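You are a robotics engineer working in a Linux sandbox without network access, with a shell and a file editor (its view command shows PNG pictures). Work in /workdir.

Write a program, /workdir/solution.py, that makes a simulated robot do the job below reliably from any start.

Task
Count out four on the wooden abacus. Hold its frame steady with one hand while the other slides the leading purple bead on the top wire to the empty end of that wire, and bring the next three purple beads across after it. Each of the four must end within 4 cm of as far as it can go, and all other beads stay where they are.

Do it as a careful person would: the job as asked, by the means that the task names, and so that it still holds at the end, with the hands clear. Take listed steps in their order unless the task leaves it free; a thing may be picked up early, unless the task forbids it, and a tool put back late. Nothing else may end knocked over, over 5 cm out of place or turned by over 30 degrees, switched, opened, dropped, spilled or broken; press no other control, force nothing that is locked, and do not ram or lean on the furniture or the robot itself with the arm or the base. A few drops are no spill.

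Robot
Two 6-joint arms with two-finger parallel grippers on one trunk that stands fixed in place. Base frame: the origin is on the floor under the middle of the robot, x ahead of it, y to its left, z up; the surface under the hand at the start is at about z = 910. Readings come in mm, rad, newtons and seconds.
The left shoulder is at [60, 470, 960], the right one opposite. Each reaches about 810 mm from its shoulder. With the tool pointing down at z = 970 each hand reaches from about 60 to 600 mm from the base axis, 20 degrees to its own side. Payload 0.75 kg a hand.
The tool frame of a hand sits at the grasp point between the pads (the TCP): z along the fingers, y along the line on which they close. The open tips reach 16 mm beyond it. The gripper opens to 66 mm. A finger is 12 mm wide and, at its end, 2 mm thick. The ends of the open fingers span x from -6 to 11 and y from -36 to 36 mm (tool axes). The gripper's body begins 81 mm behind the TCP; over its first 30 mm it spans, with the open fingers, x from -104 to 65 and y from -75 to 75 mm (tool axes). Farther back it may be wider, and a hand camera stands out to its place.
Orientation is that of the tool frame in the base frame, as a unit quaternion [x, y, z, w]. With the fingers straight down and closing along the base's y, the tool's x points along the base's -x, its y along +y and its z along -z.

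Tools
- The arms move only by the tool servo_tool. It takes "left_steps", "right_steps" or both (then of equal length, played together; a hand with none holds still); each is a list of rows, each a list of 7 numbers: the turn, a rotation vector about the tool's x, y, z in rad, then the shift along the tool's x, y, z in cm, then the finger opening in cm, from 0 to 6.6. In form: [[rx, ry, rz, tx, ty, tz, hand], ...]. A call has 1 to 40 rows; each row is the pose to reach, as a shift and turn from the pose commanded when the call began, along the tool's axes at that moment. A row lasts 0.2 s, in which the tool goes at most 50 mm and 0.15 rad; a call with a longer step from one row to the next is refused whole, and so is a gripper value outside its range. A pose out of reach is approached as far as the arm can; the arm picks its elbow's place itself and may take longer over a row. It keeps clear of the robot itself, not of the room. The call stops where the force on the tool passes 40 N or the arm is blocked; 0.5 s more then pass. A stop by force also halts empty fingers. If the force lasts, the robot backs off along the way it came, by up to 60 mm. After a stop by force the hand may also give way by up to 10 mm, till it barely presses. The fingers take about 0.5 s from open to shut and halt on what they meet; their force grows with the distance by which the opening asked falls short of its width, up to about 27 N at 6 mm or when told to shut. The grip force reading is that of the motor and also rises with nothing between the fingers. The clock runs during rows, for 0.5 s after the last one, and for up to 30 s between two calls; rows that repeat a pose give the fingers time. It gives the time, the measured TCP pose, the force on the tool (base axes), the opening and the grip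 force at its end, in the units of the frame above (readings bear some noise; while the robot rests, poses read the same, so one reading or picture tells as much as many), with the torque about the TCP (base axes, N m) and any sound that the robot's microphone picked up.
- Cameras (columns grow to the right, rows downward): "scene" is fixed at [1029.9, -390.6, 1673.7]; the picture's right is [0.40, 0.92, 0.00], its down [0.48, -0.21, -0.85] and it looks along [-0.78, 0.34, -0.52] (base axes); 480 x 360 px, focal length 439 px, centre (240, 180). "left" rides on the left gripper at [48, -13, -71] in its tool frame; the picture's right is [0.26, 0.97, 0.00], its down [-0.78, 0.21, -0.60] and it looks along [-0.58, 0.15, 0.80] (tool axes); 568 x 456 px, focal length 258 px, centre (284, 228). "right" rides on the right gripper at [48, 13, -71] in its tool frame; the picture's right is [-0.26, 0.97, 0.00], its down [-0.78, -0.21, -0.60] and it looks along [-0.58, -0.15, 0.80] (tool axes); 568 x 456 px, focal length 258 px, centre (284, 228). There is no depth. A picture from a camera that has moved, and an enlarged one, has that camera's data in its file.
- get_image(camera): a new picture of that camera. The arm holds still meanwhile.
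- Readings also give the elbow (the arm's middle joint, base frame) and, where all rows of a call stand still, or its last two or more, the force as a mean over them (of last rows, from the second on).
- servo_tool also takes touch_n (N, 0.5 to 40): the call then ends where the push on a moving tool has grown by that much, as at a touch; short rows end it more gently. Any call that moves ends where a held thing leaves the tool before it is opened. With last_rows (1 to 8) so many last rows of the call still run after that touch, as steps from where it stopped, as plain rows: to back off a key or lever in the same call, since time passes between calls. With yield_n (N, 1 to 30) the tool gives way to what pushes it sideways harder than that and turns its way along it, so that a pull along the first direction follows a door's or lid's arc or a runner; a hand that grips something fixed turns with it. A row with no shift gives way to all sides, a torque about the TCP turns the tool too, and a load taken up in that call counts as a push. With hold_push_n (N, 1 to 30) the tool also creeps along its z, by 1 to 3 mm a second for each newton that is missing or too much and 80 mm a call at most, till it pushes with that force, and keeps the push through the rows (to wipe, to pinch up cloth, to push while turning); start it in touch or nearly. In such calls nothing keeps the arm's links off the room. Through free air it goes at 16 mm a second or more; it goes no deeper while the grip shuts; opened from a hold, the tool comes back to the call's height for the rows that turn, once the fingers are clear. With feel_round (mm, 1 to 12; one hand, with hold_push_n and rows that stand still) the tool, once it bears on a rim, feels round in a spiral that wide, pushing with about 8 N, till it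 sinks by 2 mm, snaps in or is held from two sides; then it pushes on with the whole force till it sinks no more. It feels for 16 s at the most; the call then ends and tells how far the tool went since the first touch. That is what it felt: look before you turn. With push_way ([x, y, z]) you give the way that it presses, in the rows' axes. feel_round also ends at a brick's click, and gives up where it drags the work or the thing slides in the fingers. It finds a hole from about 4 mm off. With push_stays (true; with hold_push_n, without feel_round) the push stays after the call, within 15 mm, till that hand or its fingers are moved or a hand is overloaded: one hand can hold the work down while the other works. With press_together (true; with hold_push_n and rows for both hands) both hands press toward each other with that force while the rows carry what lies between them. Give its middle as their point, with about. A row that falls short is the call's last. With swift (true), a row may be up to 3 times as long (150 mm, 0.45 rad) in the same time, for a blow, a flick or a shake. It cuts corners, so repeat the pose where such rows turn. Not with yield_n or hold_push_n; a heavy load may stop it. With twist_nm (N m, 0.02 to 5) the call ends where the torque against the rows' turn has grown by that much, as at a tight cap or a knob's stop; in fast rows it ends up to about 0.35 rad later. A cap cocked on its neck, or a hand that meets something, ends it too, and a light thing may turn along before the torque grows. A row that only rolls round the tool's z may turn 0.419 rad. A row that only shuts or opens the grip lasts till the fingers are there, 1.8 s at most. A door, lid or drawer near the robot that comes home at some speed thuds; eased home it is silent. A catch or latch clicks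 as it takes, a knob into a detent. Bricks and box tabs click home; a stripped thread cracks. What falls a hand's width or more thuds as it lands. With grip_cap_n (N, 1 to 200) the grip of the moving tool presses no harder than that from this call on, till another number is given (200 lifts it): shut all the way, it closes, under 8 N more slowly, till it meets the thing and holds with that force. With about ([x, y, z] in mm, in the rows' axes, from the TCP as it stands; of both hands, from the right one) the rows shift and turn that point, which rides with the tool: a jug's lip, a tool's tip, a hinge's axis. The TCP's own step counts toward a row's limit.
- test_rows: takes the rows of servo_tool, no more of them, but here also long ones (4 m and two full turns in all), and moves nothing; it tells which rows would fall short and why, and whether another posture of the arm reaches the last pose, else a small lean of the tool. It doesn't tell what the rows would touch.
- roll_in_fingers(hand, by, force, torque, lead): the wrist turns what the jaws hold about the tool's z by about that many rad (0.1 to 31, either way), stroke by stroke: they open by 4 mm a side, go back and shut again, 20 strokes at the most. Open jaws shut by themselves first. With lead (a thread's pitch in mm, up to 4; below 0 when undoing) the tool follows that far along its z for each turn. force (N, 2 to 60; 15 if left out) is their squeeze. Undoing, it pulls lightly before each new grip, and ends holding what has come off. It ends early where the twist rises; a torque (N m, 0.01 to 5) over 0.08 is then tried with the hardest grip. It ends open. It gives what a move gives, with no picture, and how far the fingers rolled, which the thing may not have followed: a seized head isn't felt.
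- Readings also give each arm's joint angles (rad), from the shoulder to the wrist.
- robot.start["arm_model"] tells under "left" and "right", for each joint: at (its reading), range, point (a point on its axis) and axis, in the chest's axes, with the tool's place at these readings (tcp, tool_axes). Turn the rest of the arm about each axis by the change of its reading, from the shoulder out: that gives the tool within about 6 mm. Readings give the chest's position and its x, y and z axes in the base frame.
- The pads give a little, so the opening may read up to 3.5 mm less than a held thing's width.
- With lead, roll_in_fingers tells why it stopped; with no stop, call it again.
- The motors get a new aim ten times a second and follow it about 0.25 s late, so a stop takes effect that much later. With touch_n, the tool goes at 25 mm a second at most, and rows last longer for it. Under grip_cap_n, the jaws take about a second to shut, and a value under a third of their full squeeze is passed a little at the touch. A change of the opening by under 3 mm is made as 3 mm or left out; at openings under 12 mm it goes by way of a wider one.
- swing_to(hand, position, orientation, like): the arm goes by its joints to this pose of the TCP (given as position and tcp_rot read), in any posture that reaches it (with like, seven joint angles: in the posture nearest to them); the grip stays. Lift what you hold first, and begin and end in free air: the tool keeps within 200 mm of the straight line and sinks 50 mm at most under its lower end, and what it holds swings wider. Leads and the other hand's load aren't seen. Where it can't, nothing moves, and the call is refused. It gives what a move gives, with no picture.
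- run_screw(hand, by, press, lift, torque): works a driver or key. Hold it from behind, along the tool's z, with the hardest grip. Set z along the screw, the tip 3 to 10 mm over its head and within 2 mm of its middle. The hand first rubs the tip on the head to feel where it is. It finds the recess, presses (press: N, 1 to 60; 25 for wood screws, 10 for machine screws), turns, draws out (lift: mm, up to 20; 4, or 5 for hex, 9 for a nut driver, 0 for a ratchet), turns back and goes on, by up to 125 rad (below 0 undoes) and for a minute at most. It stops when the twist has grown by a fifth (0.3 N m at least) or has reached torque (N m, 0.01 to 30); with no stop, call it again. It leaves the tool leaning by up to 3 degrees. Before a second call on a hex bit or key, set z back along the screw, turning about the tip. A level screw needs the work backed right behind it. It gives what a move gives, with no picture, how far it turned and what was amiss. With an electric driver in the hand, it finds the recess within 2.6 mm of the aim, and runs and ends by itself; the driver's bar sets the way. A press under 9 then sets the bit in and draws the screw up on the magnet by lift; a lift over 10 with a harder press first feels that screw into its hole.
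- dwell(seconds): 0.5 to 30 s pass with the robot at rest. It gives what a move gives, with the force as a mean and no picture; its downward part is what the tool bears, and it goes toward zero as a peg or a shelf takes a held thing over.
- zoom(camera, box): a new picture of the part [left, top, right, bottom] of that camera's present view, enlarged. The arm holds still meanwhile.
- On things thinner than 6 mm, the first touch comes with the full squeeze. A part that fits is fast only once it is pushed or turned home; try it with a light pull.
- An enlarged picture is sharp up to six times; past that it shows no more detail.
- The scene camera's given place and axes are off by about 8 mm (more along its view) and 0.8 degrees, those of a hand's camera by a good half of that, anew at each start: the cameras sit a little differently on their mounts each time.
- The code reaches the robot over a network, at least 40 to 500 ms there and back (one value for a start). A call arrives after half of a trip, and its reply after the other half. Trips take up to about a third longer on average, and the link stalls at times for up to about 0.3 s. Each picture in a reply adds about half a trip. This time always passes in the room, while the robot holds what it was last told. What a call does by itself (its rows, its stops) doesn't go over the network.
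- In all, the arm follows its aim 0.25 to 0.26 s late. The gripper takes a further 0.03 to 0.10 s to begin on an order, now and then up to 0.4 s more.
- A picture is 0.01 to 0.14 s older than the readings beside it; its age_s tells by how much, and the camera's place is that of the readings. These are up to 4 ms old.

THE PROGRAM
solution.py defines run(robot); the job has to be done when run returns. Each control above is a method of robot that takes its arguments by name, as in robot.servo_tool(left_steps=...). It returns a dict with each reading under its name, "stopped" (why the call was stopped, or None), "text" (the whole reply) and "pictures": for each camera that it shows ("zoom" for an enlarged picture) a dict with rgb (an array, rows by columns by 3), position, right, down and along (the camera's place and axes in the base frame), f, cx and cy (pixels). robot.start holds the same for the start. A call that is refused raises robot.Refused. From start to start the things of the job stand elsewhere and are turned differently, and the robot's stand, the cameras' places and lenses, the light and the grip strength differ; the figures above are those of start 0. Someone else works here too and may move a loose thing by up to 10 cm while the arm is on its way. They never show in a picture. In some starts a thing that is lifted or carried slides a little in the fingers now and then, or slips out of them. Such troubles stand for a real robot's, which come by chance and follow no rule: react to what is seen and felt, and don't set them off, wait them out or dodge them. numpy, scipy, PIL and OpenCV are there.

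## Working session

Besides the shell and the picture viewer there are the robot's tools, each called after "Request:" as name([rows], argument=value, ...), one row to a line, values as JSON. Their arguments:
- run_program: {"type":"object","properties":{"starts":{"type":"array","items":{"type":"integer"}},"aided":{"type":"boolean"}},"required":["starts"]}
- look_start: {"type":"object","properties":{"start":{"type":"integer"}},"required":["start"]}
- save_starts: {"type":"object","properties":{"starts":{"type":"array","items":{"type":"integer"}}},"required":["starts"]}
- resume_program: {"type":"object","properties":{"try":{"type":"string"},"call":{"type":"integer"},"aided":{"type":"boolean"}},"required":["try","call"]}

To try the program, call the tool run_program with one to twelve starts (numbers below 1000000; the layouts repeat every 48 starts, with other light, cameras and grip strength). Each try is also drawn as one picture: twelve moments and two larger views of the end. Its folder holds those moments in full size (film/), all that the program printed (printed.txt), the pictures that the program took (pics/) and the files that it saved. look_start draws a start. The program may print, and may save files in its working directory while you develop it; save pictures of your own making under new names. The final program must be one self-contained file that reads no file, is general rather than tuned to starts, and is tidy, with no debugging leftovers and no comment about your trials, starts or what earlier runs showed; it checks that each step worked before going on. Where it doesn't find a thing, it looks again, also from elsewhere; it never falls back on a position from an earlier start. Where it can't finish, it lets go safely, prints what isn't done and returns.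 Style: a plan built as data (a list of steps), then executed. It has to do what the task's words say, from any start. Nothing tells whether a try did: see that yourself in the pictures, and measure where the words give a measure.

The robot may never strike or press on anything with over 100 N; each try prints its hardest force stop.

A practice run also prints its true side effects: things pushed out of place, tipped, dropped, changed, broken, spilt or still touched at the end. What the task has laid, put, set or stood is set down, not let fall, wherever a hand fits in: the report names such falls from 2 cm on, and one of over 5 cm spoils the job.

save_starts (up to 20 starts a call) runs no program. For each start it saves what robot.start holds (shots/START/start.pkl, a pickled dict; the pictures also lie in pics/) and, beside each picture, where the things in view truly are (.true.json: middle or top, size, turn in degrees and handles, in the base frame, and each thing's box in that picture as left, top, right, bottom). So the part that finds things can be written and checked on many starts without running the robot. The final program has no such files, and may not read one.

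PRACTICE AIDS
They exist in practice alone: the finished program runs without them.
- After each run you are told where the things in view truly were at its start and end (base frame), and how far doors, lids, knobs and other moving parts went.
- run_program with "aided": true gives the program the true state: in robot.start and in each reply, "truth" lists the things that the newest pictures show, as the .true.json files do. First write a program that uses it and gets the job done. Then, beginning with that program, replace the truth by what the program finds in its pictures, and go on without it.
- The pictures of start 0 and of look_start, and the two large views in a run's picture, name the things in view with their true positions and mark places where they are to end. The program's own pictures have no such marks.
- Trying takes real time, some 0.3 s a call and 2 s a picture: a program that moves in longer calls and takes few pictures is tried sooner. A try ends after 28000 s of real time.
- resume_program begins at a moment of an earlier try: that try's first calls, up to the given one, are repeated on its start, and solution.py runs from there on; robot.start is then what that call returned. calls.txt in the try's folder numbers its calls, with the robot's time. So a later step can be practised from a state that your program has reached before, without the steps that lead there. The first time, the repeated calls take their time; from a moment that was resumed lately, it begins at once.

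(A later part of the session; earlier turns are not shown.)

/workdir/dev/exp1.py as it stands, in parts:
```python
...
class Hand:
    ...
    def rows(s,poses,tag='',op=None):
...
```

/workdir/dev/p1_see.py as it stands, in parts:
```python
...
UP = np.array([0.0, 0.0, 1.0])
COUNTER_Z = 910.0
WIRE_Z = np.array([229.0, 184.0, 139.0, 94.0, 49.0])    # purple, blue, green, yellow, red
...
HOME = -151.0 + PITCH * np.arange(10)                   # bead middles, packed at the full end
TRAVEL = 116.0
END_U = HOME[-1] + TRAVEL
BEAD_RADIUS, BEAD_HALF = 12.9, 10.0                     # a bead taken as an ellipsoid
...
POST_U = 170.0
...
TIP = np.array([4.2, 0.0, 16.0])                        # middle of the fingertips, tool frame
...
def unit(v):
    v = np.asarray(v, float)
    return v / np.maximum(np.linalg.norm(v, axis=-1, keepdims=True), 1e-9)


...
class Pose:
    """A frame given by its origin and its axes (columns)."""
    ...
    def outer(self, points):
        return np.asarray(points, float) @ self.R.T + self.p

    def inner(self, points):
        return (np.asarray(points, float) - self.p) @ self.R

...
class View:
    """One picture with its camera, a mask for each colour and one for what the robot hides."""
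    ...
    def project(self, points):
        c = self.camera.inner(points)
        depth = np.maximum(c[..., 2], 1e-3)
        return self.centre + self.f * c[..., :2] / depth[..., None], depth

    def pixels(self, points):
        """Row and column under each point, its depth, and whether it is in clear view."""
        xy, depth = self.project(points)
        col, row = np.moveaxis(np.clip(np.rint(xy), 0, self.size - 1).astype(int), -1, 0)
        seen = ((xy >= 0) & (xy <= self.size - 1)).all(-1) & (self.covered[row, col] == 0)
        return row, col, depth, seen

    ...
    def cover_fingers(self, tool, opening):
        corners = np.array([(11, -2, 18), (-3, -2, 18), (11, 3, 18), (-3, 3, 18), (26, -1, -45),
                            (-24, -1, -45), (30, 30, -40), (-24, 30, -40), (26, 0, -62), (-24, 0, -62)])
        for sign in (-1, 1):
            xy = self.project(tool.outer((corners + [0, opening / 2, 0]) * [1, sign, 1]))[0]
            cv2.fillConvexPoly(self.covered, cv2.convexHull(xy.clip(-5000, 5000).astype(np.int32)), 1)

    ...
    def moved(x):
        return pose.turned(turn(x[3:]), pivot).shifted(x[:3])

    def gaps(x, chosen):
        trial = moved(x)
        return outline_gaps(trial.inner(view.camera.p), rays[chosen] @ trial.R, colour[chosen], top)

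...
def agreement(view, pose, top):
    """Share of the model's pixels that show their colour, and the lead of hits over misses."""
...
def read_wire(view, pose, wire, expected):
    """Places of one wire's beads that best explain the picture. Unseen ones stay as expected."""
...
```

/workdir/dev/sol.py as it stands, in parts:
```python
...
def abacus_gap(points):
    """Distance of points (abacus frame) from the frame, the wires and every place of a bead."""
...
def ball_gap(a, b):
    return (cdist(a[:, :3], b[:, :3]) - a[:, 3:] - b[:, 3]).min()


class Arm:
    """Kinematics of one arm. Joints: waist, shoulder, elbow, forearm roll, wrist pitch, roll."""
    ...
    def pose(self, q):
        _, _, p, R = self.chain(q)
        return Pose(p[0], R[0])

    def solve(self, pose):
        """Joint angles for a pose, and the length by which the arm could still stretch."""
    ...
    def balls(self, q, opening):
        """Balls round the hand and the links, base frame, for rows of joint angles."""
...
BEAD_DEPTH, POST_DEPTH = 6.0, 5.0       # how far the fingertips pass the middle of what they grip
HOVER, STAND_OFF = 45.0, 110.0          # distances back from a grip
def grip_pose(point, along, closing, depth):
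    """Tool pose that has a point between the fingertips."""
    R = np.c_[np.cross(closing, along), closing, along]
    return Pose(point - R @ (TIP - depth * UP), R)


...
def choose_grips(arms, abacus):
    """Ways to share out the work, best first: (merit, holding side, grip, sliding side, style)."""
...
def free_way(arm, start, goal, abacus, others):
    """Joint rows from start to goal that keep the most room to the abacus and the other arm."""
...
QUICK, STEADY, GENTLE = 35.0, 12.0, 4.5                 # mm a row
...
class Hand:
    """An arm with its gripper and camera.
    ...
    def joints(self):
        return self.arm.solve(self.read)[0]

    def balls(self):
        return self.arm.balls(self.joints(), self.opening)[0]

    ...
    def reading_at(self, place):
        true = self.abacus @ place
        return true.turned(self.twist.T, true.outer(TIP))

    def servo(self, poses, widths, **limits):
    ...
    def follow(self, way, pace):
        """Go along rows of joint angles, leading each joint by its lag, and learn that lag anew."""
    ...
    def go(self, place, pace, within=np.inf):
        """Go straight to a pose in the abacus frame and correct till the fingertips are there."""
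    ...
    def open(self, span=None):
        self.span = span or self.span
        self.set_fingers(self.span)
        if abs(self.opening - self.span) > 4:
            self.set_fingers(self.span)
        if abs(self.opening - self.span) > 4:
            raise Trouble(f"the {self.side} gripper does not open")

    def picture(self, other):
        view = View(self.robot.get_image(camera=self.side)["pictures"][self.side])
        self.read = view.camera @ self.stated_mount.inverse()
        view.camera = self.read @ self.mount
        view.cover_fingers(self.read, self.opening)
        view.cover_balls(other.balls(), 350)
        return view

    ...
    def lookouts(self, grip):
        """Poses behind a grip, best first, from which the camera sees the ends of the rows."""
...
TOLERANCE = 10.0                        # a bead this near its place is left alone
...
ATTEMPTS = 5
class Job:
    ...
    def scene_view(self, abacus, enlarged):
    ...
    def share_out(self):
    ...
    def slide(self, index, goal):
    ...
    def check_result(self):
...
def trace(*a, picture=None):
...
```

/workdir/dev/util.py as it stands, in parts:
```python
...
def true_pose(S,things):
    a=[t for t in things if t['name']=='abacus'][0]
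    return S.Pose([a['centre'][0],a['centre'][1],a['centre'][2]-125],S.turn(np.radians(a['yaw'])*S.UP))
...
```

```bash
cd /workdir/dev; cat p2_plan.py p3_hand.py
```

```text
# ---------------------------------------------------------------- the arms and the room they need

LINK_RADIUS = 48.0


def hand_balls(opening):
    """The hand as balls (x, y, z, radius) in the tool frame."""
    balls = []
    for back in (2, 7, 13, 20, 29, 40, 53, 66):
        radius = 1.8 + 0.21 * min(back, 50)
        low, high = -0.6 - 0.34 * min(back, 66), 9.0 + 0.22 * min(back, 66)
        balls += [(x, sign * (opening / 2 + radius + 0.04 * back), TIP[2] - back, radius)
                  for x in np.linspace(low + 0.7 * radius, high - 0.7 * radius, 3)
                  for sign in (-1, 1)]
    balls += [(x, y, -90, 21) for x in (-14, 12) for y in (-54, -27, 0, 27, 54)]
    balls += [(0, sign * (opening / 2 + 18), -68, 23) for sign in (-1, 1)]
    balls += [(x, y, z, 19) for x, z in ((-94, -109), (-72, -120), (-45, -115)) for y in (-9, 9)]
    balls += [(52, y, -82, 16) for y in (-13, 13)]
    balls += [(0, 0, z, 40) for z in (-125, -160, -200)]
    return np.array(balls)


def abacus_gap(points):
    """Distance of points (abacus frame) from the frame, the wires and every place of a bead."""
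    u, v, z = np.moveaxis(points, -1, 0)
    gaps = []
    for half in (POST_HALF, FOOT_HALF):
        out = np.abs(np.stack([np.abs(u) - POST_U, v, z - half[2]], -1)) - half
        gaps.append(np.linalg.norm(out.clip(0), axis=-1) + out.max(-1).clip(None, 0))
    across = np.hypot(v, np.abs(z[..., None] - WIRE_Z).min(-1))
    gaps.append(np.hypot(across, (np.abs(u) - POST_U).clip(0)) - 2)
    gaps.append(np.hypot(across, u - u.clip(HOME[0], HOME[-1])) - BEAD_RADIUS)
    gaps.append(np.hypot(np.hypot(v, z - WIRE_Z[0]), u - u.clip(0, HOME[-1] + TRAVEL)) - BEAD_RADIUS)
    return np.min(gaps, axis=0)


def ball_gap(a, b):
    return (cdist(a[:, :3], b[:, :3]) - a[:, 3:] - b[:, 3]).min()


class Arm:
    """Kinematics of one arm. Joints: waist, shoulder, elbow, forearm roll, wrist pitch, roll."""
    JOINTS = [0, 1, 3, 4, 5, 6]

    def __init__(self, start, side):
        model = start["arm_model"][side]
        points = np.array(model["point"] + [model["tcp"]]) + start["chest position"]
        self.shoulder = points[1]
        upper, fore, hand = np.diff(points[[1, 3, 5, 7]], axis=0)
        self.upper, self.fore, self.hand = np.linalg.norm([upper, fore, hand], axis=1)
        self.crook = np.arctan2(upper[0], upper[2]) - model["at"][1]
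        axes = np.array(model["axis"])
        self.signs = np.sign([axes[0, 2], 1, 1, axes[4, 0], 1, -axes[6, 2]])
        self.limits = np.array(model["range"])[self.JOINTS]
        self.limits[4, 0] = 0.2

    def chain(self, q):
        """Elbow, wrist, tool point and tool axes for rows of joint angles."""
        q = np.atleast_2d(q)
        upper = Rot.from_euler("ZY", np.c_[q[:, 0], q[:, 1] + self.crook])
        fore = Rot.from_euler("ZY", np.c_[q[:, 0], q[:, 1] + q[:, 2]])
        axes = (fore * Rot.from_euler("ZYZ", q[:, 3:])).as_matrix()
        elbow = self.shoulder + upper.apply(self.upper * UP)
        wrist = elbow + fore.apply(self.fore * UP)
        return elbow, wrist, wrist + self.hand * axes[..., 2], axes

    def pose(self, q):
        _, _, p, R = self.chain(q)
        return Pose(p[0], R[0])

    def solve(self, pose):
        """Joint angles for a pose, and the length by which the arm could still stretch."""
        wrist = pose.p - self.hand * pose.R[:, 2] - self.shoulder
        a, b, far = self.upper, self.fore, np.linalg.norm(wrist)
        d = np.clip(far, 50, a + b - 0.01)
        waist, lean = np.arctan2(wrist[1], wrist[0]), np.arccos(wrist[2] / far)
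        shoulder = lean - np.arccos((a * a + d * d - b * b) / (2 * a * d)) - self.crook
        fore = lean + np.arccos((b * b + d * d - a * a) / (2 * b * d))
        M = Rot.from_euler("ZY", [waist, fore]).as_matrix().T @ pose.R
        return np.array([waist, shoulder, fore - shoulder, np.arctan2(M[1, 2], M[0, 2]),
                         np.arccos(np.clip(M[2, 2], -1, 1)), np.arctan2(M[2, 1], -M[2, 0])]), a + b - far

    def joint_room(self, q):
        return np.minimum(q - self.limits[:, 0], self.limits[:, 1] - q).min()

    def balls(self, q, opening):
        """Balls round the hand and the links, base frame, for rows of joint angles."""
        elbow, wrist, p, R = self.chain(q)
        hand = hand_balls(opening)
        links = np.concatenate([np.linspace(wrist, elbow, 7)[1:],
                                np.linspace(elbow, self.shoulder + 0 * elbow, 6)[1:3]]).swapaxes(0, 1)
        middles = np.concatenate([hand[:, :3] @ R.swapaxes(1, 2) + p[:, None], links], axis=1)
        radii = np.r_[hand[:, 3], np.full(links.shape[1], LINK_RADIUS)]
        return np.concatenate([middles, np.broadcast_to(radii[:, None], (len(p), len(radii), 1))], 2)


BEAD_OPENING, POST_OPENING, WIDE_OPEN = 42.0, 52.0, 66.0
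BEAD_DEPTH, POST_DEPTH = 6.0, 5.0       # how far the fingertips pass the middle of what they grip
HOVER, STAND_OFF = 45.0, 110.0          # distances back from a grip


def grip_pose(point, along, closing, depth):
    """Tool pose that has a point between the fingertips."""
    R = np.c_[np.cross(closing, along), closing, along]
    return Pose(point - R @ (TIP - depth * UP), R)


def bead_grip(style, u):
    """Grip on a purple bead at u. Style: side, slant from upright, lean along the wire, roll."""
    side, slant, lean, roll = style
    inward = np.array([0, -side * np.sin(slant), -np.cos(slant)])
    closing = roll * np.array([0, -side * np.cos(slant), np.sin(slant)])
    along = np.cos(lean) * inward + np.sin(lean) * np.array([1, 0, 0])
    return grip_pose(np.array([u, 0, WIRE_Z[0]]), along, closing, BEAD_DEPTH)


def post_grip(end, inward, height, dip, roll):
    """Grip on the post at one end, between two wires, coming along a level direction."""
    along = np.cos(dip) * np.array(inward, float) - np.sin(dip) * UP
    return grip_pose(np.array([end * POST_U, 0, height]), along, roll * np.cross(UP, inward), POST_DEPTH)


def reach_merit(arm, abacus, poses, opening):
    """How well an arm takes up some poses (1: amply, below 0: not at all), and its balls there."""
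    q, slack = map(np.array, zip(*(arm.solve(abacus @ pose) for pose in poses)))
    merit = min((slack.min() - 4) / 45, (arm.joint_room(q) - 0.08) / 0.3,
                (2.5 - np.ptp(q, axis=0).max()) / 0.5)
    if merit < 0:
        return merit, None
    balls = arm.balls(q, opening).reshape(-1, 4)
    body = balls[(balls[:, 3] > 14) & (balls[:, 3] < LINK_RADIUS)]
    merit = min(merit, ((abacus_gap(abacus.inner(body[:, :3])) - body[:, 3]).min() - 6) / 24,
                ((body[:, 2] - body[:, 3]).min() - COUNTER_Z - 40) / 85)
    return merit, balls


def slide_options(arm, abacus):
    side = np.sign(abacus.inner(arm.shoulder)[1])
    options = []
    for slant, lean, roll in product(range(35, 86, 10), range(-35, 36, 5), (-1, 1)):
        style = (side, np.radians(slant), np.radians(lean), roll)
        poses = [bead_grip(style, u) for u in np.linspace(HOME[6], END_U - 6, 7)]
        poses += [poses[k].backed(STAND_OFF) for k in (0, 2, 6)]
        merit, balls = reach_merit(arm, abacus, poses, BEAD_OPENING)
        if merit > 0:
            taste = abs(lean) / 150 + abs(slant - 55) / 200
            options.append((min(merit, 1) - taste, style, balls))
    return sorted(options, key=lambda option: -option[0])


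def hold_options(arm, abacus):
    side = np.sign(abacus.inner(arm.shoulder)[1])
    ways = [(-1, [1, 0, 0]), (1, [-1, 0, 0]), (1, [0, -side, 0])]
    options = []
    for (end, inward), height, dip, roll in product(ways, WIRE_Z[:3] - 22.5, range(0, 71, 10), (-1, 1)):
        grip = post_grip(end, inward, height, np.radians(dip), roll)
        merit, balls = reach_merit(arm, abacus, [grip, grip.backed(STAND_OFF)], POST_OPENING)
        if merit > 0:
            taste = abs(dip - 25) / 200 + (WIRE_Z[0] - height) / 600
            options.append((min(merit, 1) - taste, grip, balls[:len(balls) // 2]))
    return sorted(options, key=lambda option: -option[0])


def choose_grips(arms, abacus):
    """Ways to share out the work, best first: (merit, holding side, grip, sliding side, style)."""
    plans = []
    for holder, slider in (("left", "right"), ("right", "left")):
        slides = slide_options(arms[slider], abacus)[:8]
        holds = hold_options(arms[holder], abacus) if slides else []
        for (hold_merit, grip, held), (slide_merit, style, swept) in product(holds, slides):
            apart = min((ball_gap(held[held[:, 3] > 9], swept[swept[:, 3] > 9]) - 15) / 50, 1)
            merits = [hold_merit, slide_merit, apart]
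            if apart > 0:
                plans.append((min(merits) + 0.2 * sum(merits), holder, grip, slider, style))
    return sorted(plans, key=lambda plan: -plan[0])


def free_way(arm, start, goal, abacus, others):
    """Joint rows from start to goal that keep the most room to the abacus and the other arm."""
    random = np.random.default_rng(0)
    vias = [(start + goal) / 2]
    for _ in range(40):
        via = start + (goal - start) * random.uniform(0, 1, 6)
        via[1:3] += random.uniform([-0.8, -0.4], [0.1, 0.5])
        vias.append(np.clip(via, arm.limits[:, 0] + 0.15, arm.limits[:, 1] - 0.15))
    ways = []
    for via in vias:
        t = np.linspace(0, 1, 25)[:, None]
        way = (1 - t) ** 2 * start + 2 * t * (1 - t) * via + t ** 2 * goal
        balls = arm.balls(way, WIDE_OPEN)
        balls = balls[:, (balls[0, :, 3] > 14) | (np.arange(balls.shape[1]) < 6)]
        rooms = np.array([(abacus_gap(abacus.inner(balls[..., :3])) - balls[..., 3]).min(1),
                          [ball_gap(step, others) for step in balls],
                          np.where(balls[..., 0] > 250, balls[..., 2] - balls[..., 3], np.inf).min(1)
                          - COUNTER_Z - 60]).min(0)
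        length = np.linalg.norm(np.diff(balls[:, 0, :3], axis=0), axis=1).sum()
        stretch = (way[:, 2] - arm.crook).min()
        cost = np.mean((130 - rooms).clip(0) ** 2) / 100 + length / 150 + 200 * max(0.3 - stretch, 0)
        ways.append((cost, rooms.min(), way))
    return min(ways, key=lambda way: way[0])[1:]


# ---------------------------------------------------------------- moving a hand and looking with it

# How far the command leads each soft joint when that has turned backward and forward.
LAG = np.array([[-5, -36, -12, -5, -5, -5], [5, 3, 6, 5, 5, 5]]) / 1000
QUICK, STEADY, GENTLE = 35.0, 12.0, 4.5                 # mm a row
GOOD_MATCH = 0.58


def paced(poses, pace):
    """Shares of a path (0 to 1) for rows that set off and arrive softly."""
    steps = np.array([np.linalg.norm(a.step_to(b), axis=1) for a, b in zip(poses, poses[1:])])
    rows = np.r_[0, np.cumsum((steps / [pace, 0.11]).max(1) + 1e-6)]
    speeds = np.r_[0.3, 0.6, np.ones(int(rows[-1])), 0.6, 0.3]
    return np.interp(np.cumsum(speeds) / speeds.sum(), rows / rows[-1], np.linspace(0, 1, len(poses)))


class Hand:
    """An arm with its gripper and camera.

    The readings are off by some millimetres and degrees, so each hand keeps its own place of the
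    abacus and the twist between its read and its true orientation. Both come from its camera.
    """

    def __init__(self, robot, side):
        self.robot, self.side, self.arm = robot, side, Arm(robot.start, side)
        self.note(robot.start)
        self.command, self.width, self.lag = self.read, WIDE_OPEN, LAG.copy()
        self.rest = self.joints()
        self.view = View(robot.start["pictures"][side])
        self.stated_mount = self.read.inverse() @ self.view.camera
        self.mount = true_mount(self.view, self.stated_mount, self.opening)
        self.abacus, self.twist = None, np.eye(3)
        self.doubt = self.looked_from = None
        self.span = WIDE_OPEN

    def note(self, reply):
        self.read = Pose(reply[f"{self.side}_position"],
                         Rot.from_quat(reply[f"{self.side}_tcp_rot"]).as_matrix())
        self.opening = reply[f"{self.side}_opening"]

    def joints(self):
        return self.arm.solve(self.read)[0]

    def balls(self):
        return self.arm.balls(self.joints(), self.opening)[0]

    def place(self):
        """The tool's true pose in the abacus frame."""
        return self.abacus.inverse() @ self.read.turned(self.twist, self.read.outer(TIP))

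    def reading_at(self, place):
        true = self.abacus @ place
        return true.turned(self.twist.T, true.outer(TIP))

    def servo(self, poses, widths, **limits):
        rows = [[*angle, *shift / 10, width / 10] for (shift, angle), width
                in zip(map(self.command.step_to, poses), widths)]
        reply = self.robot.servo_tool(**{f"{self.side}_steps": np.array(rows).tolist()}, **limits)
        self.note(reply)
        self.command, self.width = poses[-1], widths[-1]
        if reply["stopped"] or "out of reach" in reply["text"]:
            self.command = self.arm.pose(self.joints() + self.lag.mean(0))
            raise Trouble(f"the {self.side} arm was stopped ({reply['stopped'] or 'out of reach'})")

    def follow(self, way, pace):
        """Go along rows of joint angles, leading each joint by its lag, and learn that lag anew."""
        shares = paced([self.arm.pose(q) for q in way], pace)
        way = np.array([np.interp(shares, np.linspace(0, 1, len(way)), q) for q in way.T]).T
        reached, each = self.joints(), np.arange(6)
        aims, forward = [self.arm.solve(self.command)[0]], np.full(6, -1)
        for q, coming in zip(way, way[np.minimum(np.arange(len(way)) + 3, len(way) - 1)]):
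            moving = np.abs(coming - reached) > 0.002
            forward = np.where(moving, coming > reached, forward)
            reached = np.where(moving & (np.abs(q - reached) > 0.002), q, reached)
            aims.append(np.where(forward < 0, aims[-1], q + self.lag[forward, each]))
        lead = aims[-1]
        aims += [lead, lead, lead - np.where(forward < 0, 0, (self.lag - self.lag.mean(0))[forward, each])]
        poses = []
        for a, b in zip(aims, aims[1:]):
            parts = int((np.linalg.norm(self.arm.pose(a).step_to(self.arm.pose(b)), axis=1)
                         / [45, 0.135]).max()) + 1
            poses += [self.arm.pose(q) for q in np.linspace(a, b, parts + 1)[1:]]
        for first in range(0, len(poses), 40):
            self.servo(poses[first:first + 40], [self.width] * 40)
        moved = (forward >= 0) & (self.width > 0)
        self.lag[forward[moved], each[moved]] = np.clip(
            lead - self.joints(), LAG[forward, each] - 0.03, LAG[forward, each] + 0.03)[moved]

    def go(self, place, pace, within=np.inf):
        """Go straight to a pose in the abacus frame and correct till the fingertips are there."""
        goal = self.reading_at(place)
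        for _ in range(6):
            shift, angle = self.read.step_to(goal)
            line = [self.read @ Pose(t * shift, turn(t * angle)) for t in np.linspace(0, 1, 15)]
            self.follow(np.array([self.arm.solve(pose)[0] for pose in line]), pace)
            miss = np.linalg.norm(self.read.outer(TIP) - goal.outer(TIP))
            trace("go", self.side, miss, self.read.outer(TIP) - goal.outer(TIP), self.lag * 1000)
            if miss < within:
                return
        if miss > 2.5 * within:
            raise Trouble(f"the {self.side} hand stays {miss:.0f} mm off its aim")

    def travel(self, goal, other):
        """Go to joint angles on a way that keeps clear of the abacus and the other arm."""
        room, way = free_way(self.arm, self.joints(), goal, self.abacus, other.balls())
        trace("travel", self.side, room)
        if room < 10:
            raise Trouble(f"the {self.side} arm has no free way")
        self.follow(way, QUICK)

    def set_fingers(self, width, **limits):
        """Open or shut the fingers softly."""
        rows = int(abs(width - self.opening) / 4) + 1
        widths = np.linspace(self.opening, width, rows + 1)[1:].clip(0, WIDE_OPEN)
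        self.servo([self.command] * (rows + 2), [*widths, width, width], **limits)

    def open(self, span=None):
        self.span = span or self.span
        self.set_fingers(self.span)
        if abs(self.opening - self.span) > 4:
            self.set_fingers(self.span)
        if abs(self.opening - self.span) > 4:
            raise Trouble(f"the {self.side} gripper does not open")

    def picture(self, other):
        view = View(self.robot.get_image(camera=self.side)["pictures"][self.side])
        self.read = view.camera @ self.stated_mount.inverse()
        view.camera = self.read @ self.mount
        view.cover_fingers(self.read, self.opening)
        view.cover_balls(other.balls(), 350)
        return view

    def adopt(self, pose, doubt):
        """Take over a fit of the abacus, which truly stands upright."""
        self.twist, self.doubt = self.abacus.R @ pose.R.T, doubt
        self.looked_from = self.read.outer(TIP)
        self.abacus = pose.turned(self.twist, self.looked_from)

    def find(self, top, other):
        """Search a new picture for the abacus. Tells whether it was found, and surely."""
        view, tip = self.picture(other), self.read.outer(TIP)
        guess = self.read @ self.place().inverse()
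        pose, doubt = find_in(view, guess, [35, 35, 20, 0.05, 0.05, 0.08], top, tip)
        trace("look", self.side, True, *agreement(view, pose, top), guess.inner(tip) - pose.inner(tip), np.sqrt(np.diag(doubt))[:3], picture=(view, pose, top))
        found = agreement(view, pose, top)[0] > GOOD_MATCH and np.trace(doubt[:3, :3]) < 7 ** 2
        if found:
            self.adopt(pose, doubt)
        return found

    def track(self, top, other, beads_loose=False):
        """Refine the last fit by a new picture. Gives the view, the fit and the top wire's beads."""
        view, tip = self.picture(other), self.read.outer(TIP)
        guess = self.read @ self.place().inverse()
        gone = np.linalg.norm(tip - self.looked_from)
        drift = np.diag(np.repeat([0.7 + 0.025 * gone, 0.003 + 0.0001 * gone], 3))
        shown = read_wire(view, guess, PURPLE, top) if beads_loose else top
        pose, doubt = fine_fit(view, guess, shown, tip, self.doubt + drift ** 2)
        shown = read_wire(view, pose, PURPLE, top) if beads_loose else top
        trace("look", self.side, False, *agreement(view, pose, shown), guess.inner(tip) - pose.inner(tip), np.sqrt(np.diag(doubt))[:3], picture=(view, pose, shown))
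        if agreement(view, pose, shown)[0] < GOOD_MATCH:
            raise Trouble(f"the abacus is not where the {self.side} hand expects it")
        self.adopt(pose, doubt)
        return view, pose, shown

    def lookouts(self, grip):
        """Poses behind a grip, best first, from which the camera sees the ends of the rows."""
        marks = np.array([[HOME[-1] + u, 0, z] for u in (-25, 0, 35) for z in WIRE_Z])
        ranked = []
        for x, y, back in product((-70, 0, 70), (-110, -60, 0, 60, 110), (STAND_OFF + 20, STAND_OFF + 60)):
            place = grip @ Pose([x, y, -back], np.eye(3))
            merit, _ = reach_merit(self.arm, self.abacus, [place], self.width)
            tips = place.outer(hand_balls(self.width)[:6, :3])
            if merit > 0 and abacus_gap(tips).min() > 90:
                view = copy(self.view)
                view.camera, view.covered = place @ self.mount, 0 * view.covered
                view.cover_fingers(place, self.width)
                sight = unit(marks - view.camera.p)
                seen = view.pixels(marks)[3] * np.linalg.norm(sight[:, 1:2], axis=1).clip(0, 0.35) / 0.35
                seen = seen.mean() + 0.3 * view.pixels(grip.outer(TIP))[3]
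                ranked.append((seen + 0.5 * min(merit, 1) + back / 1000 - np.hypot(x, y) / 700, place))
        return [place for _, place in sorted(ranked, key=lambda entry: -entry[0])]

    def withdraw(self, distance):
        """Let go and draw straight back till the fingertips are that far from the abacus."""
        if self.width == 0:
            self.open()
        for gap, pace in ((20, GENTLE), (distance, STEADY)):
            missing = gap - max(abacus_gap(self.place().outer(TIP)), 0)
            if missing > 5:
                self.go(self.place().backed(missing), pace)
```

```bash
cd /workdir/dev; cat p4_job.py; cat rec.py
```

```text
# ---------------------------------------------------------------- the job

ACROSS = HOME + TRAVEL - 5              # where beads are let go: just short of their stop
TOLERANCE = 10.0                        # a bead this near its place is left alone
LEAD = 1.5                              # beads are gripped a little toward the empty end
POST_GRIP_N, BEAD_GRIP_N = 14, 6
TABLE_MIDDLE = Pose([460, 0, COUNTER_Z], np.eye(3))
ATTEMPTS = 5


class Job:
    """The steps of the job. Each checks its outcome and raises Trouble if that is wrong."""

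    def __init__(self, robot):
        self.robot = robot
        self.hands = {side: Hand(robot, side) for side in ("left", "right")}
        self.holder, self.slider = self.hands.values()
        self.top = HOME.copy()
        self.grip = self.style = self.in_scene = None
        self.attempt = 0

    def scene_view(self, abacus, enlarged):
        if enlarged:
            whole = View(self.robot.start["pictures"]["scene"])
            corners = whole.project(abacus.outer(list(product((-240, 240), (-90, 90), (-20, 290)))))[0]
            box = np.r_[corners.min(0).clip(0, whole.size - 60), corners.max(0).clip(60, whole.size)]
            view = View(self.robot.zoom(camera="scene", box=box.astype(int).tolist())["pictures"]["zoom"])
        else:
            view = View(self.robot.get_image(camera="scene")["pictures"]["scene"])
        for hand in self.hands.values():
            view.cover_balls(hand.balls(), np.linalg.norm(abacus.p - view.camera.p))
        return view

    def find_by_scene(self):
        pose = TABLE_MIDDLE
        for enlarged, spread in ((False, [130, 170, 10, 0.015, 0.015, 2.5]),
                                 (True, [15, 15, 15, 0.015, 0.015, 0.03])):
            view = self.scene_view(pose, enlarged)
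            pose, _ = find_in(view, pose, spread, self.top, pose.outer(MIDDLE))
            share, lead = agreement(view, pose, self.top)
            trace("scene", share, lead, pose.p, np.degrees(np.arctan2(pose.R[1, 0], pose.R[0, 0])), picture=(view, pose, self.top))
        return pose if share > GOOD_MATCH and lead > 100 else None

    def find_by_hands(self):
        """Turn one hand's camera after the other to the middle of the counter."""
        for (hand, other), x in product(permutations(self.hands.values()), (240, 330)):
            side = np.sign(hand.arm.shoulder[1])
            downward = np.diag([-1.0, 1.0, -1.0])
            facing = turn(-side * (0.5 + x / 450) * UP) @ turn([0, -0.55, 0]) @ downward
            hand.follow(np.linspace(hand.joints(), hand.arm.solve(Pose([x, side * 430, 1240], facing))[0], 15), QUICK)
            view = hand.picture(other)
            hand.follow(np.linspace(hand.joints(), hand.rest, 15), QUICK)
            pose, _ = find_in(view, TABLE_MIDDLE, [130, 170, 25, 0.05, 0.05, 2.5], self.top,
                              TABLE_MIDDLE.outer(MIDDLE))
            share, lead = agreement(view, pose, self.top)
            trace("scene", share, lead, pose.p, np.degrees(np.arctan2(pose.R[1, 0], pose.R[0, 0])), picture=(view, pose, self.top))
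            if share > GOOD_MATCH and lead > 150:
                return pose
        raise Trouble("no camera finds it")

    def find_abacus(self):
        self.in_scene = self.find_by_scene()
        abacus = (self.in_scene or self.find_by_hands()).levelled()
        for hand in self.hands.values():
            hand.abacus, hand.twist = abacus.shifted((COUNTER_Z - abacus.p[2]) * UP), np.eye(3)

    def check_unmoved(self):
        """Make sure that the fixed camera does not see the abacus better in another place."""
        if self.in_scene:
            view = self.scene_view(self.in_scene, True)
            now, _ = find_in(view, self.in_scene, [50, 50, 5, 0.01, 0.01, 0.15], self.top,
                             self.in_scene.outer(MIDDLE))
            (share, lead), (old_share, _) = (agreement(view, pose, self.top) for pose in (now, self.in_scene))
            trace("unmoved", share, old_share, lead, now.p - self.in_scene.p)
            if lead > 100 and share > old_share + 0.15:
                raise Trouble("the abacus has been moved")

    def share_out(self):
        arms = {side: hand.arm for side, hand in self.hands.items()}
        choices = choose_grips(arms, self.holder.abacus)
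        if not choices:
            raise Trouble("the arms cannot reach both the frame and the beads")
        good = [choice for choice in choices if choice[0] > choices[0][0] - 0.3]
        _, holder, self.grip, slider, self.style = good[max(self.attempt - 1, 0) * len(good) // ATTEMPTS]
        self.holder, self.slider = self.hands[holder], self.hands[slider]
        trace("plan", _, holder, self.grip.outer(TIP), self.grip.R[:, 2], self.grip.R[2, 0], np.degrees(self.style[1:3]), self.style[3])

    def come_up(self, hand, other, grip, span):
        """Bring a hand to where it finds the abacus itself, and from there in line with a grip."""
        hand.open(span)
        expected = hand.abacus
        for place in hand.lookouts(grip)[:3]:
            trace("lookout", grip.inner(place.p))
            hand.travel(hand.arm.solve(hand.reading_at(place))[0], other)
            if hand is self.holder:
                self.check_unmoved()
            if hand.find(self.top, other):
                break
        else:
            raise Trouble(f"the {hand.side} camera does not find the abacus")
        if np.linalg.norm(hand.abacus.outer(grip.p) - expected.outer(grip.p)) > 85:
            raise Trouble("the abacus has been moved")
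        hand.go(grip.backed(STAND_OFF), STEADY)
        hand.track(self.top, other)

    def hold_frame(self):
        hand = self.holder
        self.come_up(hand, self.slider, self.grip, POST_OPENING)
        for back, pace, within in ((HOVER, STEADY, 4), (20, GENTLE, 2.5)):
            hand.go(self.grip.backed(back), pace, within)
            self.check_unmoved()
            hand.track(self.top, self.slider)
        hand.go(self.grip, GENTLE, 1.5)
        hand.set_fingers(0, grip_cap_n=POST_GRIP_N)
        trace("held", hand.opening)
        self.check_hold()

    def check_hold(self):
        if not 11 < self.holder.opening < 24:
            raise Trouble("the frame is not held")

    def ready_slider(self):
        self.come_up(self.slider, self.holder, bead_grip(self.style, HOME[-1]), BEAD_OPENING)

    def survey(self, u, back=HOVER):
        """Hover before a place on the top wire and see where its beads are."""
        hand = self.slider
        hand.go(bead_grip(self.style, np.clip(u, HOME[6], ACROSS[9])).backed(back), STEADY, 6)
        view, pose, self.top = hand.track(self.top, self.holder, beads_loose=True)
        trace("top", self.top - HOME)
        return view, pose

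    def slide(self, index, goal):
        hand = self.slider
        grip = bead_grip(self.style, self.top[index] + LEAD)
        if reach_merit(hand.arm, hand.abacus, [grip], BEAD_OPENING)[0] < -0.15:
            raise Trouble("the bead is out of reach")
        hand.go(grip.backed(22), GENTLE, 2)
        hand.go(grip, GENTLE, 1.5)
        hand.set_fingers(0, grip_cap_n=BEAD_GRIP_N)
        trace("gripped", hand.opening)
        if 17 < hand.opening < 30:
            self.check_hold()
            hand.go(bead_grip(self.style, goal + LEAD), GENTLE)
            self.top[index] = hand.place().outer(TIP)[0] - LEAD
            trace("slid", hand.opening)
        hand.withdraw(HOVER - 15)

    def bring(self, index, goal):
        """Slide a purple bead to its place, till a look from right before it shows it there."""
        for _ in range(7):
            expected = self.top[index]
            self.survey(expected)
            if abs(self.top[index] - expected) < 2 * TOLERANCE:
                if abs(self.top[index] - goal) < TOLERANCE:
                    return
                self.slide(index, goal)
        raise Trouble("the bead does not get to its place")

    def stand_back(self):
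        """Take the sliding hand to where its camera looks along the whole top wire."""
        faces_full_end = bead_grip(self.style, 0).R[0, 0] > 0
        self.survey(ACROSS[9] if faces_full_end else HOME[6], STAND_OFF)

    def let_go(self):
        self.holder.withdraw(STAND_OFF - 5)

    def check_result(self):
        view, pose, self.top = self.slider.track(self.top, self.holder, beads_loose=True)
        trace("top", self.top - HOME)
        if np.abs(self.top - np.r_[HOME[:6], ACROSS[6:]]).max() > 2 * TOLERANCE:
            raise Trouble("the purple beads have not stayed in their places")
        if self.in_scene:
            view = self.scene_view(self.in_scene, True)
            pose, _ = find_in(view, self.in_scene, [5, 5, 5, 0.01, 0.01, 0.02], self.top,
                              self.in_scene.outer(MIDDLE))
        for wire, name in enumerate(("blue", "green", "yellow", "red"), 1):
            if np.abs(read_wire(view, pose, wire, HOME) - HOME).max() > TOLERANCE:
                print(f"Not right: a {name} bead has moved.")

    def back_out(self):
        """Let go with both hands and take them back to where they began."""
        pairs = [(self.slider, self.holder), (self.holder, self.slider)] if self.grip else []
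        for hand, other in pairs:
            try:
                hand.withdraw(STAND_OFF - 5)
                hand.travel(hand.rest, other)
            except (Trouble, self.robot.Refused) as trouble:
                print(f"The {hand.side} hand stays where it is: {trouble}.")
        self.grip = None


PLAN = [
    ("find the abacus", Job.find_abacus),
    ("share out the work between the hands", Job.share_out),
    ("take hold of the frame", Job.hold_frame),
    ("bring the other hand up to the top wire", Job.ready_slider),
    ("slide the leading purple bead across", Job.bring, 9, ACROSS[9]),
    ("slide the second purple bead across", Job.bring, 8, ACROSS[8]),
    ("slide the third purple bead across", Job.bring, 7, ACROSS[7]),
    ("slide the fourth purple bead across", Job.bring, 6, ACROSS[6]),
    ("see that the other purple beads are at the full end", Job.bring, 5, HOME[5] + 1),
    ("take the sliding hand away", Job.stand_back),
    ("let go of the frame", Job.let_go),
    ("check the result", Job.check_result),
]


def run(robot):
    job = Job(robot)
    for job.attempt in range(ATTEMPTS):
        for number, (name, step, *arguments) in enumerate(PLAN):
            try:
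                trace("STEP", name)
                step(job, *arguments)
            except (Trouble, robot.Refused) as trouble:
                print(f"Could not {name}: {trouble}.")
                job.back_out()
                break
        else:
            print("Done: four purple beads are at the empty end.")
            return
    print("Not done: " + "; ".join(name for name, *_ in PLAN[number:]) + ".")


import pickle
NOTES = []
_REC = [None]
def trace(*a, picture=None):
    def f(x):
        if isinstance(x, (float, np.floating)): return "%.2f" % x
        if isinstance(x, np.ndarray): return np.array2string(x.ravel(), precision=1, suppress_small=True, max_line_width=300)
        return str(x)
    log = _REC[0].log
    line = " ".join(map(f, a))
    extra = ""
    tr = log[-1][2].get("truth") if log else None
    if tr and a[0] in ("look", "scene"):
        ab = [t for t in tr if t["name"] == "abacus"]
        if ab: extra = " T%s %s" % (ab[0]["centre"], ab[0]["yaw"])
    open("trace.txt", "a").write("%d %s\n" % (len(log) - 1, line + extra))
    if picture is not None:
        v, pose, top = picture
        picture = (len(log) - 1, v.camera.p, v.camera.R, np.packbits(v.covered), pose.p, pose.R, top.copy())
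    NOTES.append((len(log) - 1, a, picture))
_run = run
class _Rec:
    def __init__(s, robot): s._r = robot; s.start = robot.start; s.Refused = robot.Refused; s.log = [("start", {}, robot.start)]
    def __getattr__(s, name):
        def call(**k):
            r = getattr(s._r, name)(**k); s.log.append((name, k, r)); return r
        return call
def run(robot):
    rec = _REC[0] = _Rec(robot)
    try: _run(rec)
    finally: pickle.dump((rec.log, NOTES), open("log.pkl", "wb"))
```

```bash
cd /workdir/dev; mkdir -p old; cp p1_see.py p2_plan.py p3_hand.py p4_job.py old/; cat p1_see.py p2_plan.py p3_hand.py p4_job.py | grep -v '^\s*trace(' > /tmp/f.py; wc -l /tmp/f.py; awk 'length>100 {print NR": "length": "$0}' /tmp/f.py; python -c "import pyflakes" ; which black ruff flake8; cat t13*.py | head -80
```

```text
931 /tmp/f.py
124: 104:                             (-24, -1, -45), (30, 30, -40), (-24, 30, -40), (26, 0, -62), (-24, 0, -62)])
127: 102:             cv2.fillConvexPoly(self.covered, cv2.convexHull(xy.clip(-5000, 5000).astype(np.int32)), 1)
260: 101:     """Search a picture for the abacus. Rows of beads also fit a bead off, so those are tried too."""
362: 101:     gaps.append(np.hypot(np.hypot(v, z - WIRE_Z[0]), u - u.clip(0, HOME[-1] + TRAVEL)) - BEAD_RADIUS)
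410: 105:                          np.arccos(np.clip(M[2, 2], -1, 1)), np.arctan2(M[2, 1], -M[2, 0])]), a + b - far
420: 102:                                 np.linspace(elbow, self.shoulder + 0 * elbow, 6)[1:3]]).swapaxes(0, 1)
423: 101:         return np.concatenate([middles, np.broadcast_to(radii[:, None], (len(p), len(radii), 1))], 2)
449: 105:     return grip_pose(np.array([end * POST_U, 0, height]), along, roll * np.cross(UP, inward), POST_DEPTH)
484: 104:     for (end, inward), height, dip, roll in product(ways, WIRE_Z[:3] - 22.5, range(0, 71, 10), (-1, 1)):
523: 101:                           np.where(balls[..., 0] > 250, balls[..., 2] - balls[..., 3], np.inf).min(1)
527: 101:         cost = np.mean((130 - rooms).clip(0) ** 2) / 100 + length / 150 + 200 * max(0.3 - stretch, 0)
545: 102:     return np.interp(np.cumsum(speeds) / speeds.sum(), rows / rows[-1], np.linspace(0, 1, len(poses)))
608: 107:         aims += [lead, lead, lead - np.where(forward < 0, 0, (self.lag - self.lag.mean(0))[forward, each])]
679: 101:         """Refine the last fit by a new picture. Gives the view, the fit and the top wire's beads."""
696: 107:         for x, y, back in product((-70, 0, 70), (-110, -60, 0, 60, 110), (STAND_OFF + 20, STAND_OFF + 60)):
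705: 105:                 seen = view.pixels(marks)[3] * np.linalg.norm(sight[:, 1:2], axis=1).clip(0, 0.35) / 0.35
707: 103:                 ranked.append((seen + 0.5 * min(merit, 1) + back / 1000 - np.hypot(x, y) / 700, place))
744: 103:             corners = whole.project(abacus.outer(list(product((-240, 240), (-90, 90), (-20, 290)))))[0]
745: 101:             box = np.r_[corners.min(0).clip(0, whole.size - 60), corners.max(0).clip(60, whole.size)]
746: 106:             view = View(self.robot.zoom(camera="scene", box=box.astype(int).tolist())["pictures"]["zoom"])
768: 118:             hand.follow(np.linspace(hand.joints(), hand.arm.solve(Pose([x, side * 430, 1240], facing))[0], 15), QUICK)
790: 110:             (share, lead), (old_share, _) = (agreement(view, pose, self.top) for pose in (now, self.in_scene))
800: 105:         _, holder, self.grip, slider, self.style = good[max(self.attempt - 1, 0) * len(good) // ATTEMPTS]
import sol as S,time
from util import *
rs=np.random.default_rng(1); bad=[]; n=0
for s in range(48):
    st=pickle.load(open(f'../shots/{s}/start.pkl','rb')); T=true_pose(S,json.load(open(f'../shots/{s}/pics/000_scene.true.json'))['things'])
    arms={k:S.Arm(st,k) for k in('left','right')}
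    for k in range(3):
        a=rs.uniform(0,6.283); r=rs.uniform(50,100); P=T.turned(S.turn(rs.uniform(-.2,.2)*S.UP),T.p).shifted([r*np.cos(a),r*np.sin(a),0]); n+=1
        if not S.choose_grips(arms,P): bad.append((s,int(P.p[0]),int(P.p[1]),int(np.degrees(np.arctan2(P.R[1,0],P.R[0,0])))))
print(n,len(bad),bad)
pic=dict(st['pictures']['left'])
for val in(0,128,255):
    pic['rgb']=np.full_like(pic['rgb'],val); v=S.View(pic); p,_=S.find_in(v,T,[35,35,20,.05,.05,.08],S.HOME,T.p); print(S.agreement(v,p,S.HOME),(S.read_wire(v,p,0,S.HOME)-S.HOME).max())Traceback (most recent call last):
  File "<string>", line 1, in <module>
    import pyflakes
ModuleNotFoundError: No module named 'pyflakes'
which: no black in (/usr/local/sbin:/usr/local/bin:/usr/sbin:/usr/bin:/sbin:/bin)
which: no ruff in (/usr/local/sbin:/usr/local/bin:/usr/sbin:/usr/bin:/sbin:/bin)
which: no flake8 in (/usr/local/sbin:/usr/local/bin:/usr/sbin:/usr/bin:/sbin:/bin)
```

```bash
cd /workdir/dev; cat > edit1.py <<'EOF'
def sub(fn, *pairs):
    s = open(fn).read()
    for a, b in pairs:
        assert s.count(a) == 1, (fn, a, s.count(a))
        s = s.replace(a, b)
    open(fn, "w").write(s)

sub("p1_see.py",
('''        corners = np.array([(11, -2, 18), (-3, -2, 18), (11, 3, 18), (-3, 3, 18), (26, -1, -45),
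                            (-24, -1, -45), (30, 30, -40), (-24, 30, -40), (26, 0, -62), (-24, 0, -62)])
''', '''        corners = np.array([(11, -2, 18), (-3, -2, 18), (11, 3, 18), (-3, 3, 18),
                            (26, -1, -45), (-24, -1, -45), (30, 30, -40), (-24, 30, -40),
                            (26, 0, -62), (-24, 0, -62)])
'''),
('''            cv2.fillConvexPoly(self.covered, cv2.convexHull(xy.clip(-5000, 5000).astype(np.int32)), 1)
''', '''            hull = cv2.convexHull(xy.clip(-5000, 5000).astype(np.int32))
            cv2.fillConvexPoly(self.covered, hull, 1)
'''),
('''"""Search a picture for the abacus. Rows of beads also fit a bead off, so those are tried too."""''',
 '''"""Search a picture for the abacus. Its rows also fit one bead off, so that is tried too."""'''),
)

sub("p2_plan.py",
('''    gaps.append(np.hypot(np.hypot(v, z - WIRE_Z[0]), u - u.clip(0, HOME[-1] + TRAVEL)) - BEAD_RADIUS)
''', '''    gaps.append(np.hypot(np.hypot(v, z - WIRE_Z[0]), u - u.clip(0, END_U)) - BEAD_RADIUS)
'''),
('''        return np.array([waist, shoulder, fore - shoulder, np.arctan2(M[1, 2], M[0, 2]),
                         np.arccos(np.clip(M[2, 2], -1, 1)), np.arctan2(M[2, 1], -M[2, 0])]), a + b - far
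''', '''        q = [waist, shoulder, fore - shoulder, np.arctan2(M[1, 2], M[0, 2]),
             np.arccos(np.clip(M[2, 2], -1, 1)), np.arctan2(M[2, 1], -M[2, 0])]
        return np.array(q), a + b - far
'''),
('''        links = np.concatenate([np.linspace(wrist, elbow, 7)[1:],
                                np.linspace(elbow, self.shoulder + 0 * elbow, 6)[1:3]]).swapaxes(0, 1)
''', '''        links = np.concatenate([np.linspace(wrist, elbow, 7, axis=1)[:, 1:],
                                np.linspace(elbow, self.shoulder, 6, axis=1)[:, 1:3]], axis=1)
'''),
('''        return np.concatenate([middles, np.broadcast_to(radii[:, None], (len(p), len(radii), 1))], 2)
''', '''        return np.dstack([middles, np.tile(radii, (len(p), 1))])
'''),
('''    return grip_pose(np.array([end * POST_U, 0, height]), along, roll * np.cross(UP, inward), POST_DEPTH)
''', '''    closing = roll * np.cross(UP, inward)
    return grip_pose(np.array([end * POST_U, 0, height]), along, closing, POST_DEPTH)
'''),
('''def slide_options(arm, abacus):
''', '''def slide_options(arm, abacus):
    """Styles of grip in which an arm can slide the beads, best first: (merit, style, balls)."""
'''),
('''def hold_options(arm, abacus):
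''', '''def hold_options(arm, abacus):
    """Grips in which an arm can hold a post, best first: (merit, grip, balls)."""
'''),
('''    options = []
    for (end, inward), height, dip, roll in product(ways, WIRE_Z[:3] - 22.5, range(0, 71, 10), (-1, 1)):
''', '''    heights = (WIRE_Z[:3] + WIRE_Z[1:4]) / 2
    options = []
    for (end, inward), height, dip, roll in product(ways, heights, range(0, 71, 10), (-1, 1)):
'''),
('''        rooms = np.array([(abacus_gap(abacus.inner(balls[..., :3])) - balls[..., 3]).min(1),
                          [ball_gap(step, others) for step in balls],
                          np.where(balls[..., 0] > 250, balls[..., 2] - balls[..., 3], np.inf).min(1)
                          - COUNTER_Z - 60]).min(0)
''', '''        lowest = np.where(balls[..., 0] > 250, balls[..., 2] - balls[..., 3], np.inf).min(1)
        rooms = np.array([(abacus_gap(abacus.inner(balls[..., :3])) - balls[..., 3]).min(1),
                          [ball_gap(step, others) for step in balls],
                          lowest - COUNTER_Z - 60]).min(0)
'''),
('''        cost = np.mean((130 - rooms).clip(0) ** 2) / 100 + length / 150 + 200 * max(0.3 - stretch, 0)
''', '''        crowding = np.mean((130 - rooms).clip(0) ** 2)
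        cost = crowding / 100 + length / 150 + 200 * max(0.3 - stretch, 0)
'''),
)

sub("p3_hand.py",
('''    return np.interp(np.cumsum(speeds) / speeds.sum(), rows / rows[-1], np.linspace(0, 1, len(poses)))
''', '''    done = np.cumsum(speeds) / speeds.sum()
    return np.interp(done, rows / rows[-1], np.linspace(0, 1, len(poses)))
'''),
('''        lead = aims[-1]
        aims += [lead, lead, lead - np.where(forward < 0, 0, (self.lag - self.lag.mean(0))[forward, each])]
''', '''        # Once there, the lead that only overcame friction is taken back.
        lead, friction = aims[-1], (self.lag - self.lag.mean(0))[forward, each]
        aims += [lead, lead, lead - np.where(forward < 0, 0, friction)]
'''),
('''"""Refine the last fit by a new picture. Gives the view, the fit and the top wire's beads."""''',
 '''"""Refine the last fit by a new picture. Gives the view, the fit and the top beads."""'''),
('''        for x, y, back in product((-70, 0, 70), (-110, -60, 0, 60, 110), (STAND_OFF + 20, STAND_OFF + 60)):
''', '''        backs = (STAND_OFF + 20, STAND_OFF + 60)
        for x, y, back in product((-70, 0, 70), (-110, -60, 0, 60, 110), backs):
'''),
('''                sight = unit(marks - view.camera.p)
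                seen = view.pixels(marks)[3] * np.linalg.norm(sight[:, 1:2], axis=1).clip(0, 0.35) / 0.35
                seen = seen.mean() + 0.3 * view.pixels(grip.outer(TIP))[3]
                ranked.append((seen + 0.5 * min(merit, 1) + back / 1000 - np.hypot(x, y) / 700, place))
''', '''                face_on = np.abs(unit(marks - view.camera.p)[:, 1] / 0.35).clip(0, 1)
                seen = (view.pixels(marks)[3] * face_on).mean()
                seen += 0.3 * view.pixels(grip.outer(TIP))[3]
                ease = 0.5 * min(merit, 1) + back / 1000 - np.hypot(x, y) / 700
                ranked.append((seen + ease, place))
'''),
('''    def reading_at(self, place):
''', '''    def reading_at(self, place):
        """What the tool reads when it truly is at a pose in the abacus frame."""
'''),
('''    def servo(self, poses, widths, **limits):
''', '''    def servo(self, poses, widths, **limits):
        """Command a row for each tool pose (base frame) and finger opening."""
'''),
)

sub("p4_job.py",
('''            corners = whole.project(abacus.outer(list(product((-240, 240), (-90, 90), (-20, 290)))))[0]
            box = np.r_[corners.min(0).clip(0, whole.size - 60), corners.max(0).clip(60, whole.size)]
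            view = View(self.robot.zoom(camera="scene", box=box.astype(int).tolist())["pictures"]["zoom"])
''', '''            xy = whole.project(abacus.outer(list(product((-240, 240), (-90, 90), (-20, 290)))))[0]
            box = np.r_[xy.min(0).clip(0, whole.size - 60), xy.max(0).clip(60, whole.size)]
            reply = self.robot.zoom(camera="scene", box=box.astype(int).tolist())
            view = View(reply["pictures"]["zoom"])
'''),
('''    def scene_view(self, abacus, enlarged):
''', '''    def scene_view(self, abacus, enlarged):
        """A new picture of the fixed camera, whole or of the abacus alone."""
'''),
('''            hand.follow(np.linspace(hand.joints(), hand.arm.solve(Pose([x, side * 430, 1240], facing))[0], 15), QUICK)
''', '''            lookout = hand.arm.solve(Pose([x, side * 430, 1240], facing))[0]
            hand.follow(np.linspace(hand.joints(), lookout, 15), QUICK)
'''),
('''            (share, lead), (old_share, _) = (agreement(view, pose, self.top) for pose in (now, self.in_scene))
''', '''            share, lead = agreement(view, now, self.top)
            old_share, _ = agreement(view, self.in_scene, self.top)
'''),
('''    def share_out(self):
''', '''    def share_out(self):
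        """Choose the hands' parts and grips. After repeated trouble, other good ones are taken."""
'''),
('''        _, holder, self.grip, slider, self.style = good[max(self.attempt - 1, 0) * len(good) // ATTEMPTS]
''', '''        choice = good[max(self.attempt - 1, 0) * len(good) // ATTEMPTS]
        holder, self.grip, slider, self.style = choice[1:]
'''),
('''trace("plan", _, holder''', '''trace("plan", choice[0], holder'''),
('''    def slide(self, index, goal):
''', '''    def slide(self, index, goal):
        """Grip a purple bead, carry it along its wire if it is truly held, and let go."""
'''),
('''    def check_result(self):
''', '''    def check_result(self):
        """With both hands clear, read all five wires once more."""
'''),
('''            if np.abs(read_wire(view, pose, wire, HOME) - HOME).max() > TOLERANCE:
                print(f"Not right: a {name} bead has moved.")
''', '''            u = read_wire(view, pose, wire, HOME)
            strays = u[np.abs(u - HOME) > TOLERANCE]
            row, col, _, seen = view.pixels(pose.outer([0, 0, WIRE_Z[wire]])
                                            + np.outer(strays, pose.R[:, 0]))
            if (view.masks[wire, row, col] & seen).any():
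                print(f"Not right: a {name} bead seems to have moved.")
'''),
('''    for job.attempt in range(ATTEMPTS):
        for number''', '''    for attempt in range(ATTEMPTS):
        job.attempt = attempt
        for number'''),
)
EOF
python edit1.py && cat > final.sh <<'EOF'
cd /workdir/dev; cat p1_see.py p2_plan.py p3_hand.py p4_job.py | grep -v '^\s*trace(' > final.py; cp final.py ../solution.py
EOF
cp sol.py sol_old.py; cat p1_see.py p2_plan.py p3_hand.py p4_job.py rec.py > sol.py; sh final.sh; cd /workdir; awk 'length>100 {print NR": "length": "$0}' solution.py; grep -n 'trace\|open(\|pickle\|truth' solution.py; python -c "import solution; print('ok')"
cd dev; cat > t14.py <<'EOF'
import sol_old as A, final as B, pickle, json, numpy as np
from util import *
for s in (0,7,19,33):
    st=pickle.load(open(f'../shots/{s}/start.pkl','rb')); th=json.load(open(f'../shots/{s}/pics/000_scene.true.json'))['things']
    out=[]
    for S in (A,B):
        T=true_pose(S,th); arms={k:S.Arm(st,k) for k in('left','right')}
        c=S.choose_grips(arms,T)
        class R: start=st
        h=S.Hand(R,c[0][1]); h.abacus=T; lo=h.lookouts(c[0][2])
        room,way=S.free_way(h.arm,h.joints(),h.arm.solve(h.reading_at(lo[0]))[0],T,S.Hand(R,c[0][3]).balls())
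        out.append((len(c),c[0][0],lo[0].p.round(3).tolist(),lo[2].p.round(3).tolist(),room,way.sum()))
    print(out[0]==out[1],out[0],out[1])
EOF
python t14.py
```

```text
658:    def open(self, span=None):
685:        found = agreement(view, pose, top)[0] > GOOD_MATCH and np.trace(doubt[:3, :3]) < 7 ** 2
727:            self.open()
825:        hand.open(span)
ok
True (456, np.float64(1.160089092764411), [-309.587, 110.0, 226.848], [-348.98, 110.0, 233.794], np.float64(74.20392307093357), np.float64(106.47655906967587)) (456, np.float64(1.160089092764411), [-309.587, 110.0, 226.848], [-348.98, 110.0, 233.794], np.float64(74.20392307093357), np.float64(106.47655906967587))
True (428, np.float64(0.9541337802673753), [290.01, -110.0, 190.637], [324.651, -110.0, 210.637], np.float64(110.60398569910376), np.float64(67.83290472295715)) (428, np.float64(0.9541337802673753), [290.01, -110.0, 190.637], [324.651, -110.0, 210.637], np.float64(110.60398569910376), np.float64(67.83290472295715))
True (467, np.float64(1.4075), [-303.933, 110.0, 250.778], [-317.579, 110.0, 330.237], np.float64(120.72722047024104), np.float64(49.868904579150325)) (467, np.float64(1.4075), [-303.933, 110.0, 250.778], [-317.579, 110.0, 330.237], np.float64(120.72722047024104), np.float64(49.868904579150325))
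True (415, np.float64(1.074444057112201), [301.06, 110.0, 213.672], [362.589, 110.0, 161.574], np.float64(116.85318468805758), np.float64(77.176276069137)) (415, np.float64(1.074444057112201), [301.06, 110.0, 213.672], [362.589, 110.0, 161.574], np.float64(116.85318468805758), np.float64(77.176276069137))
```

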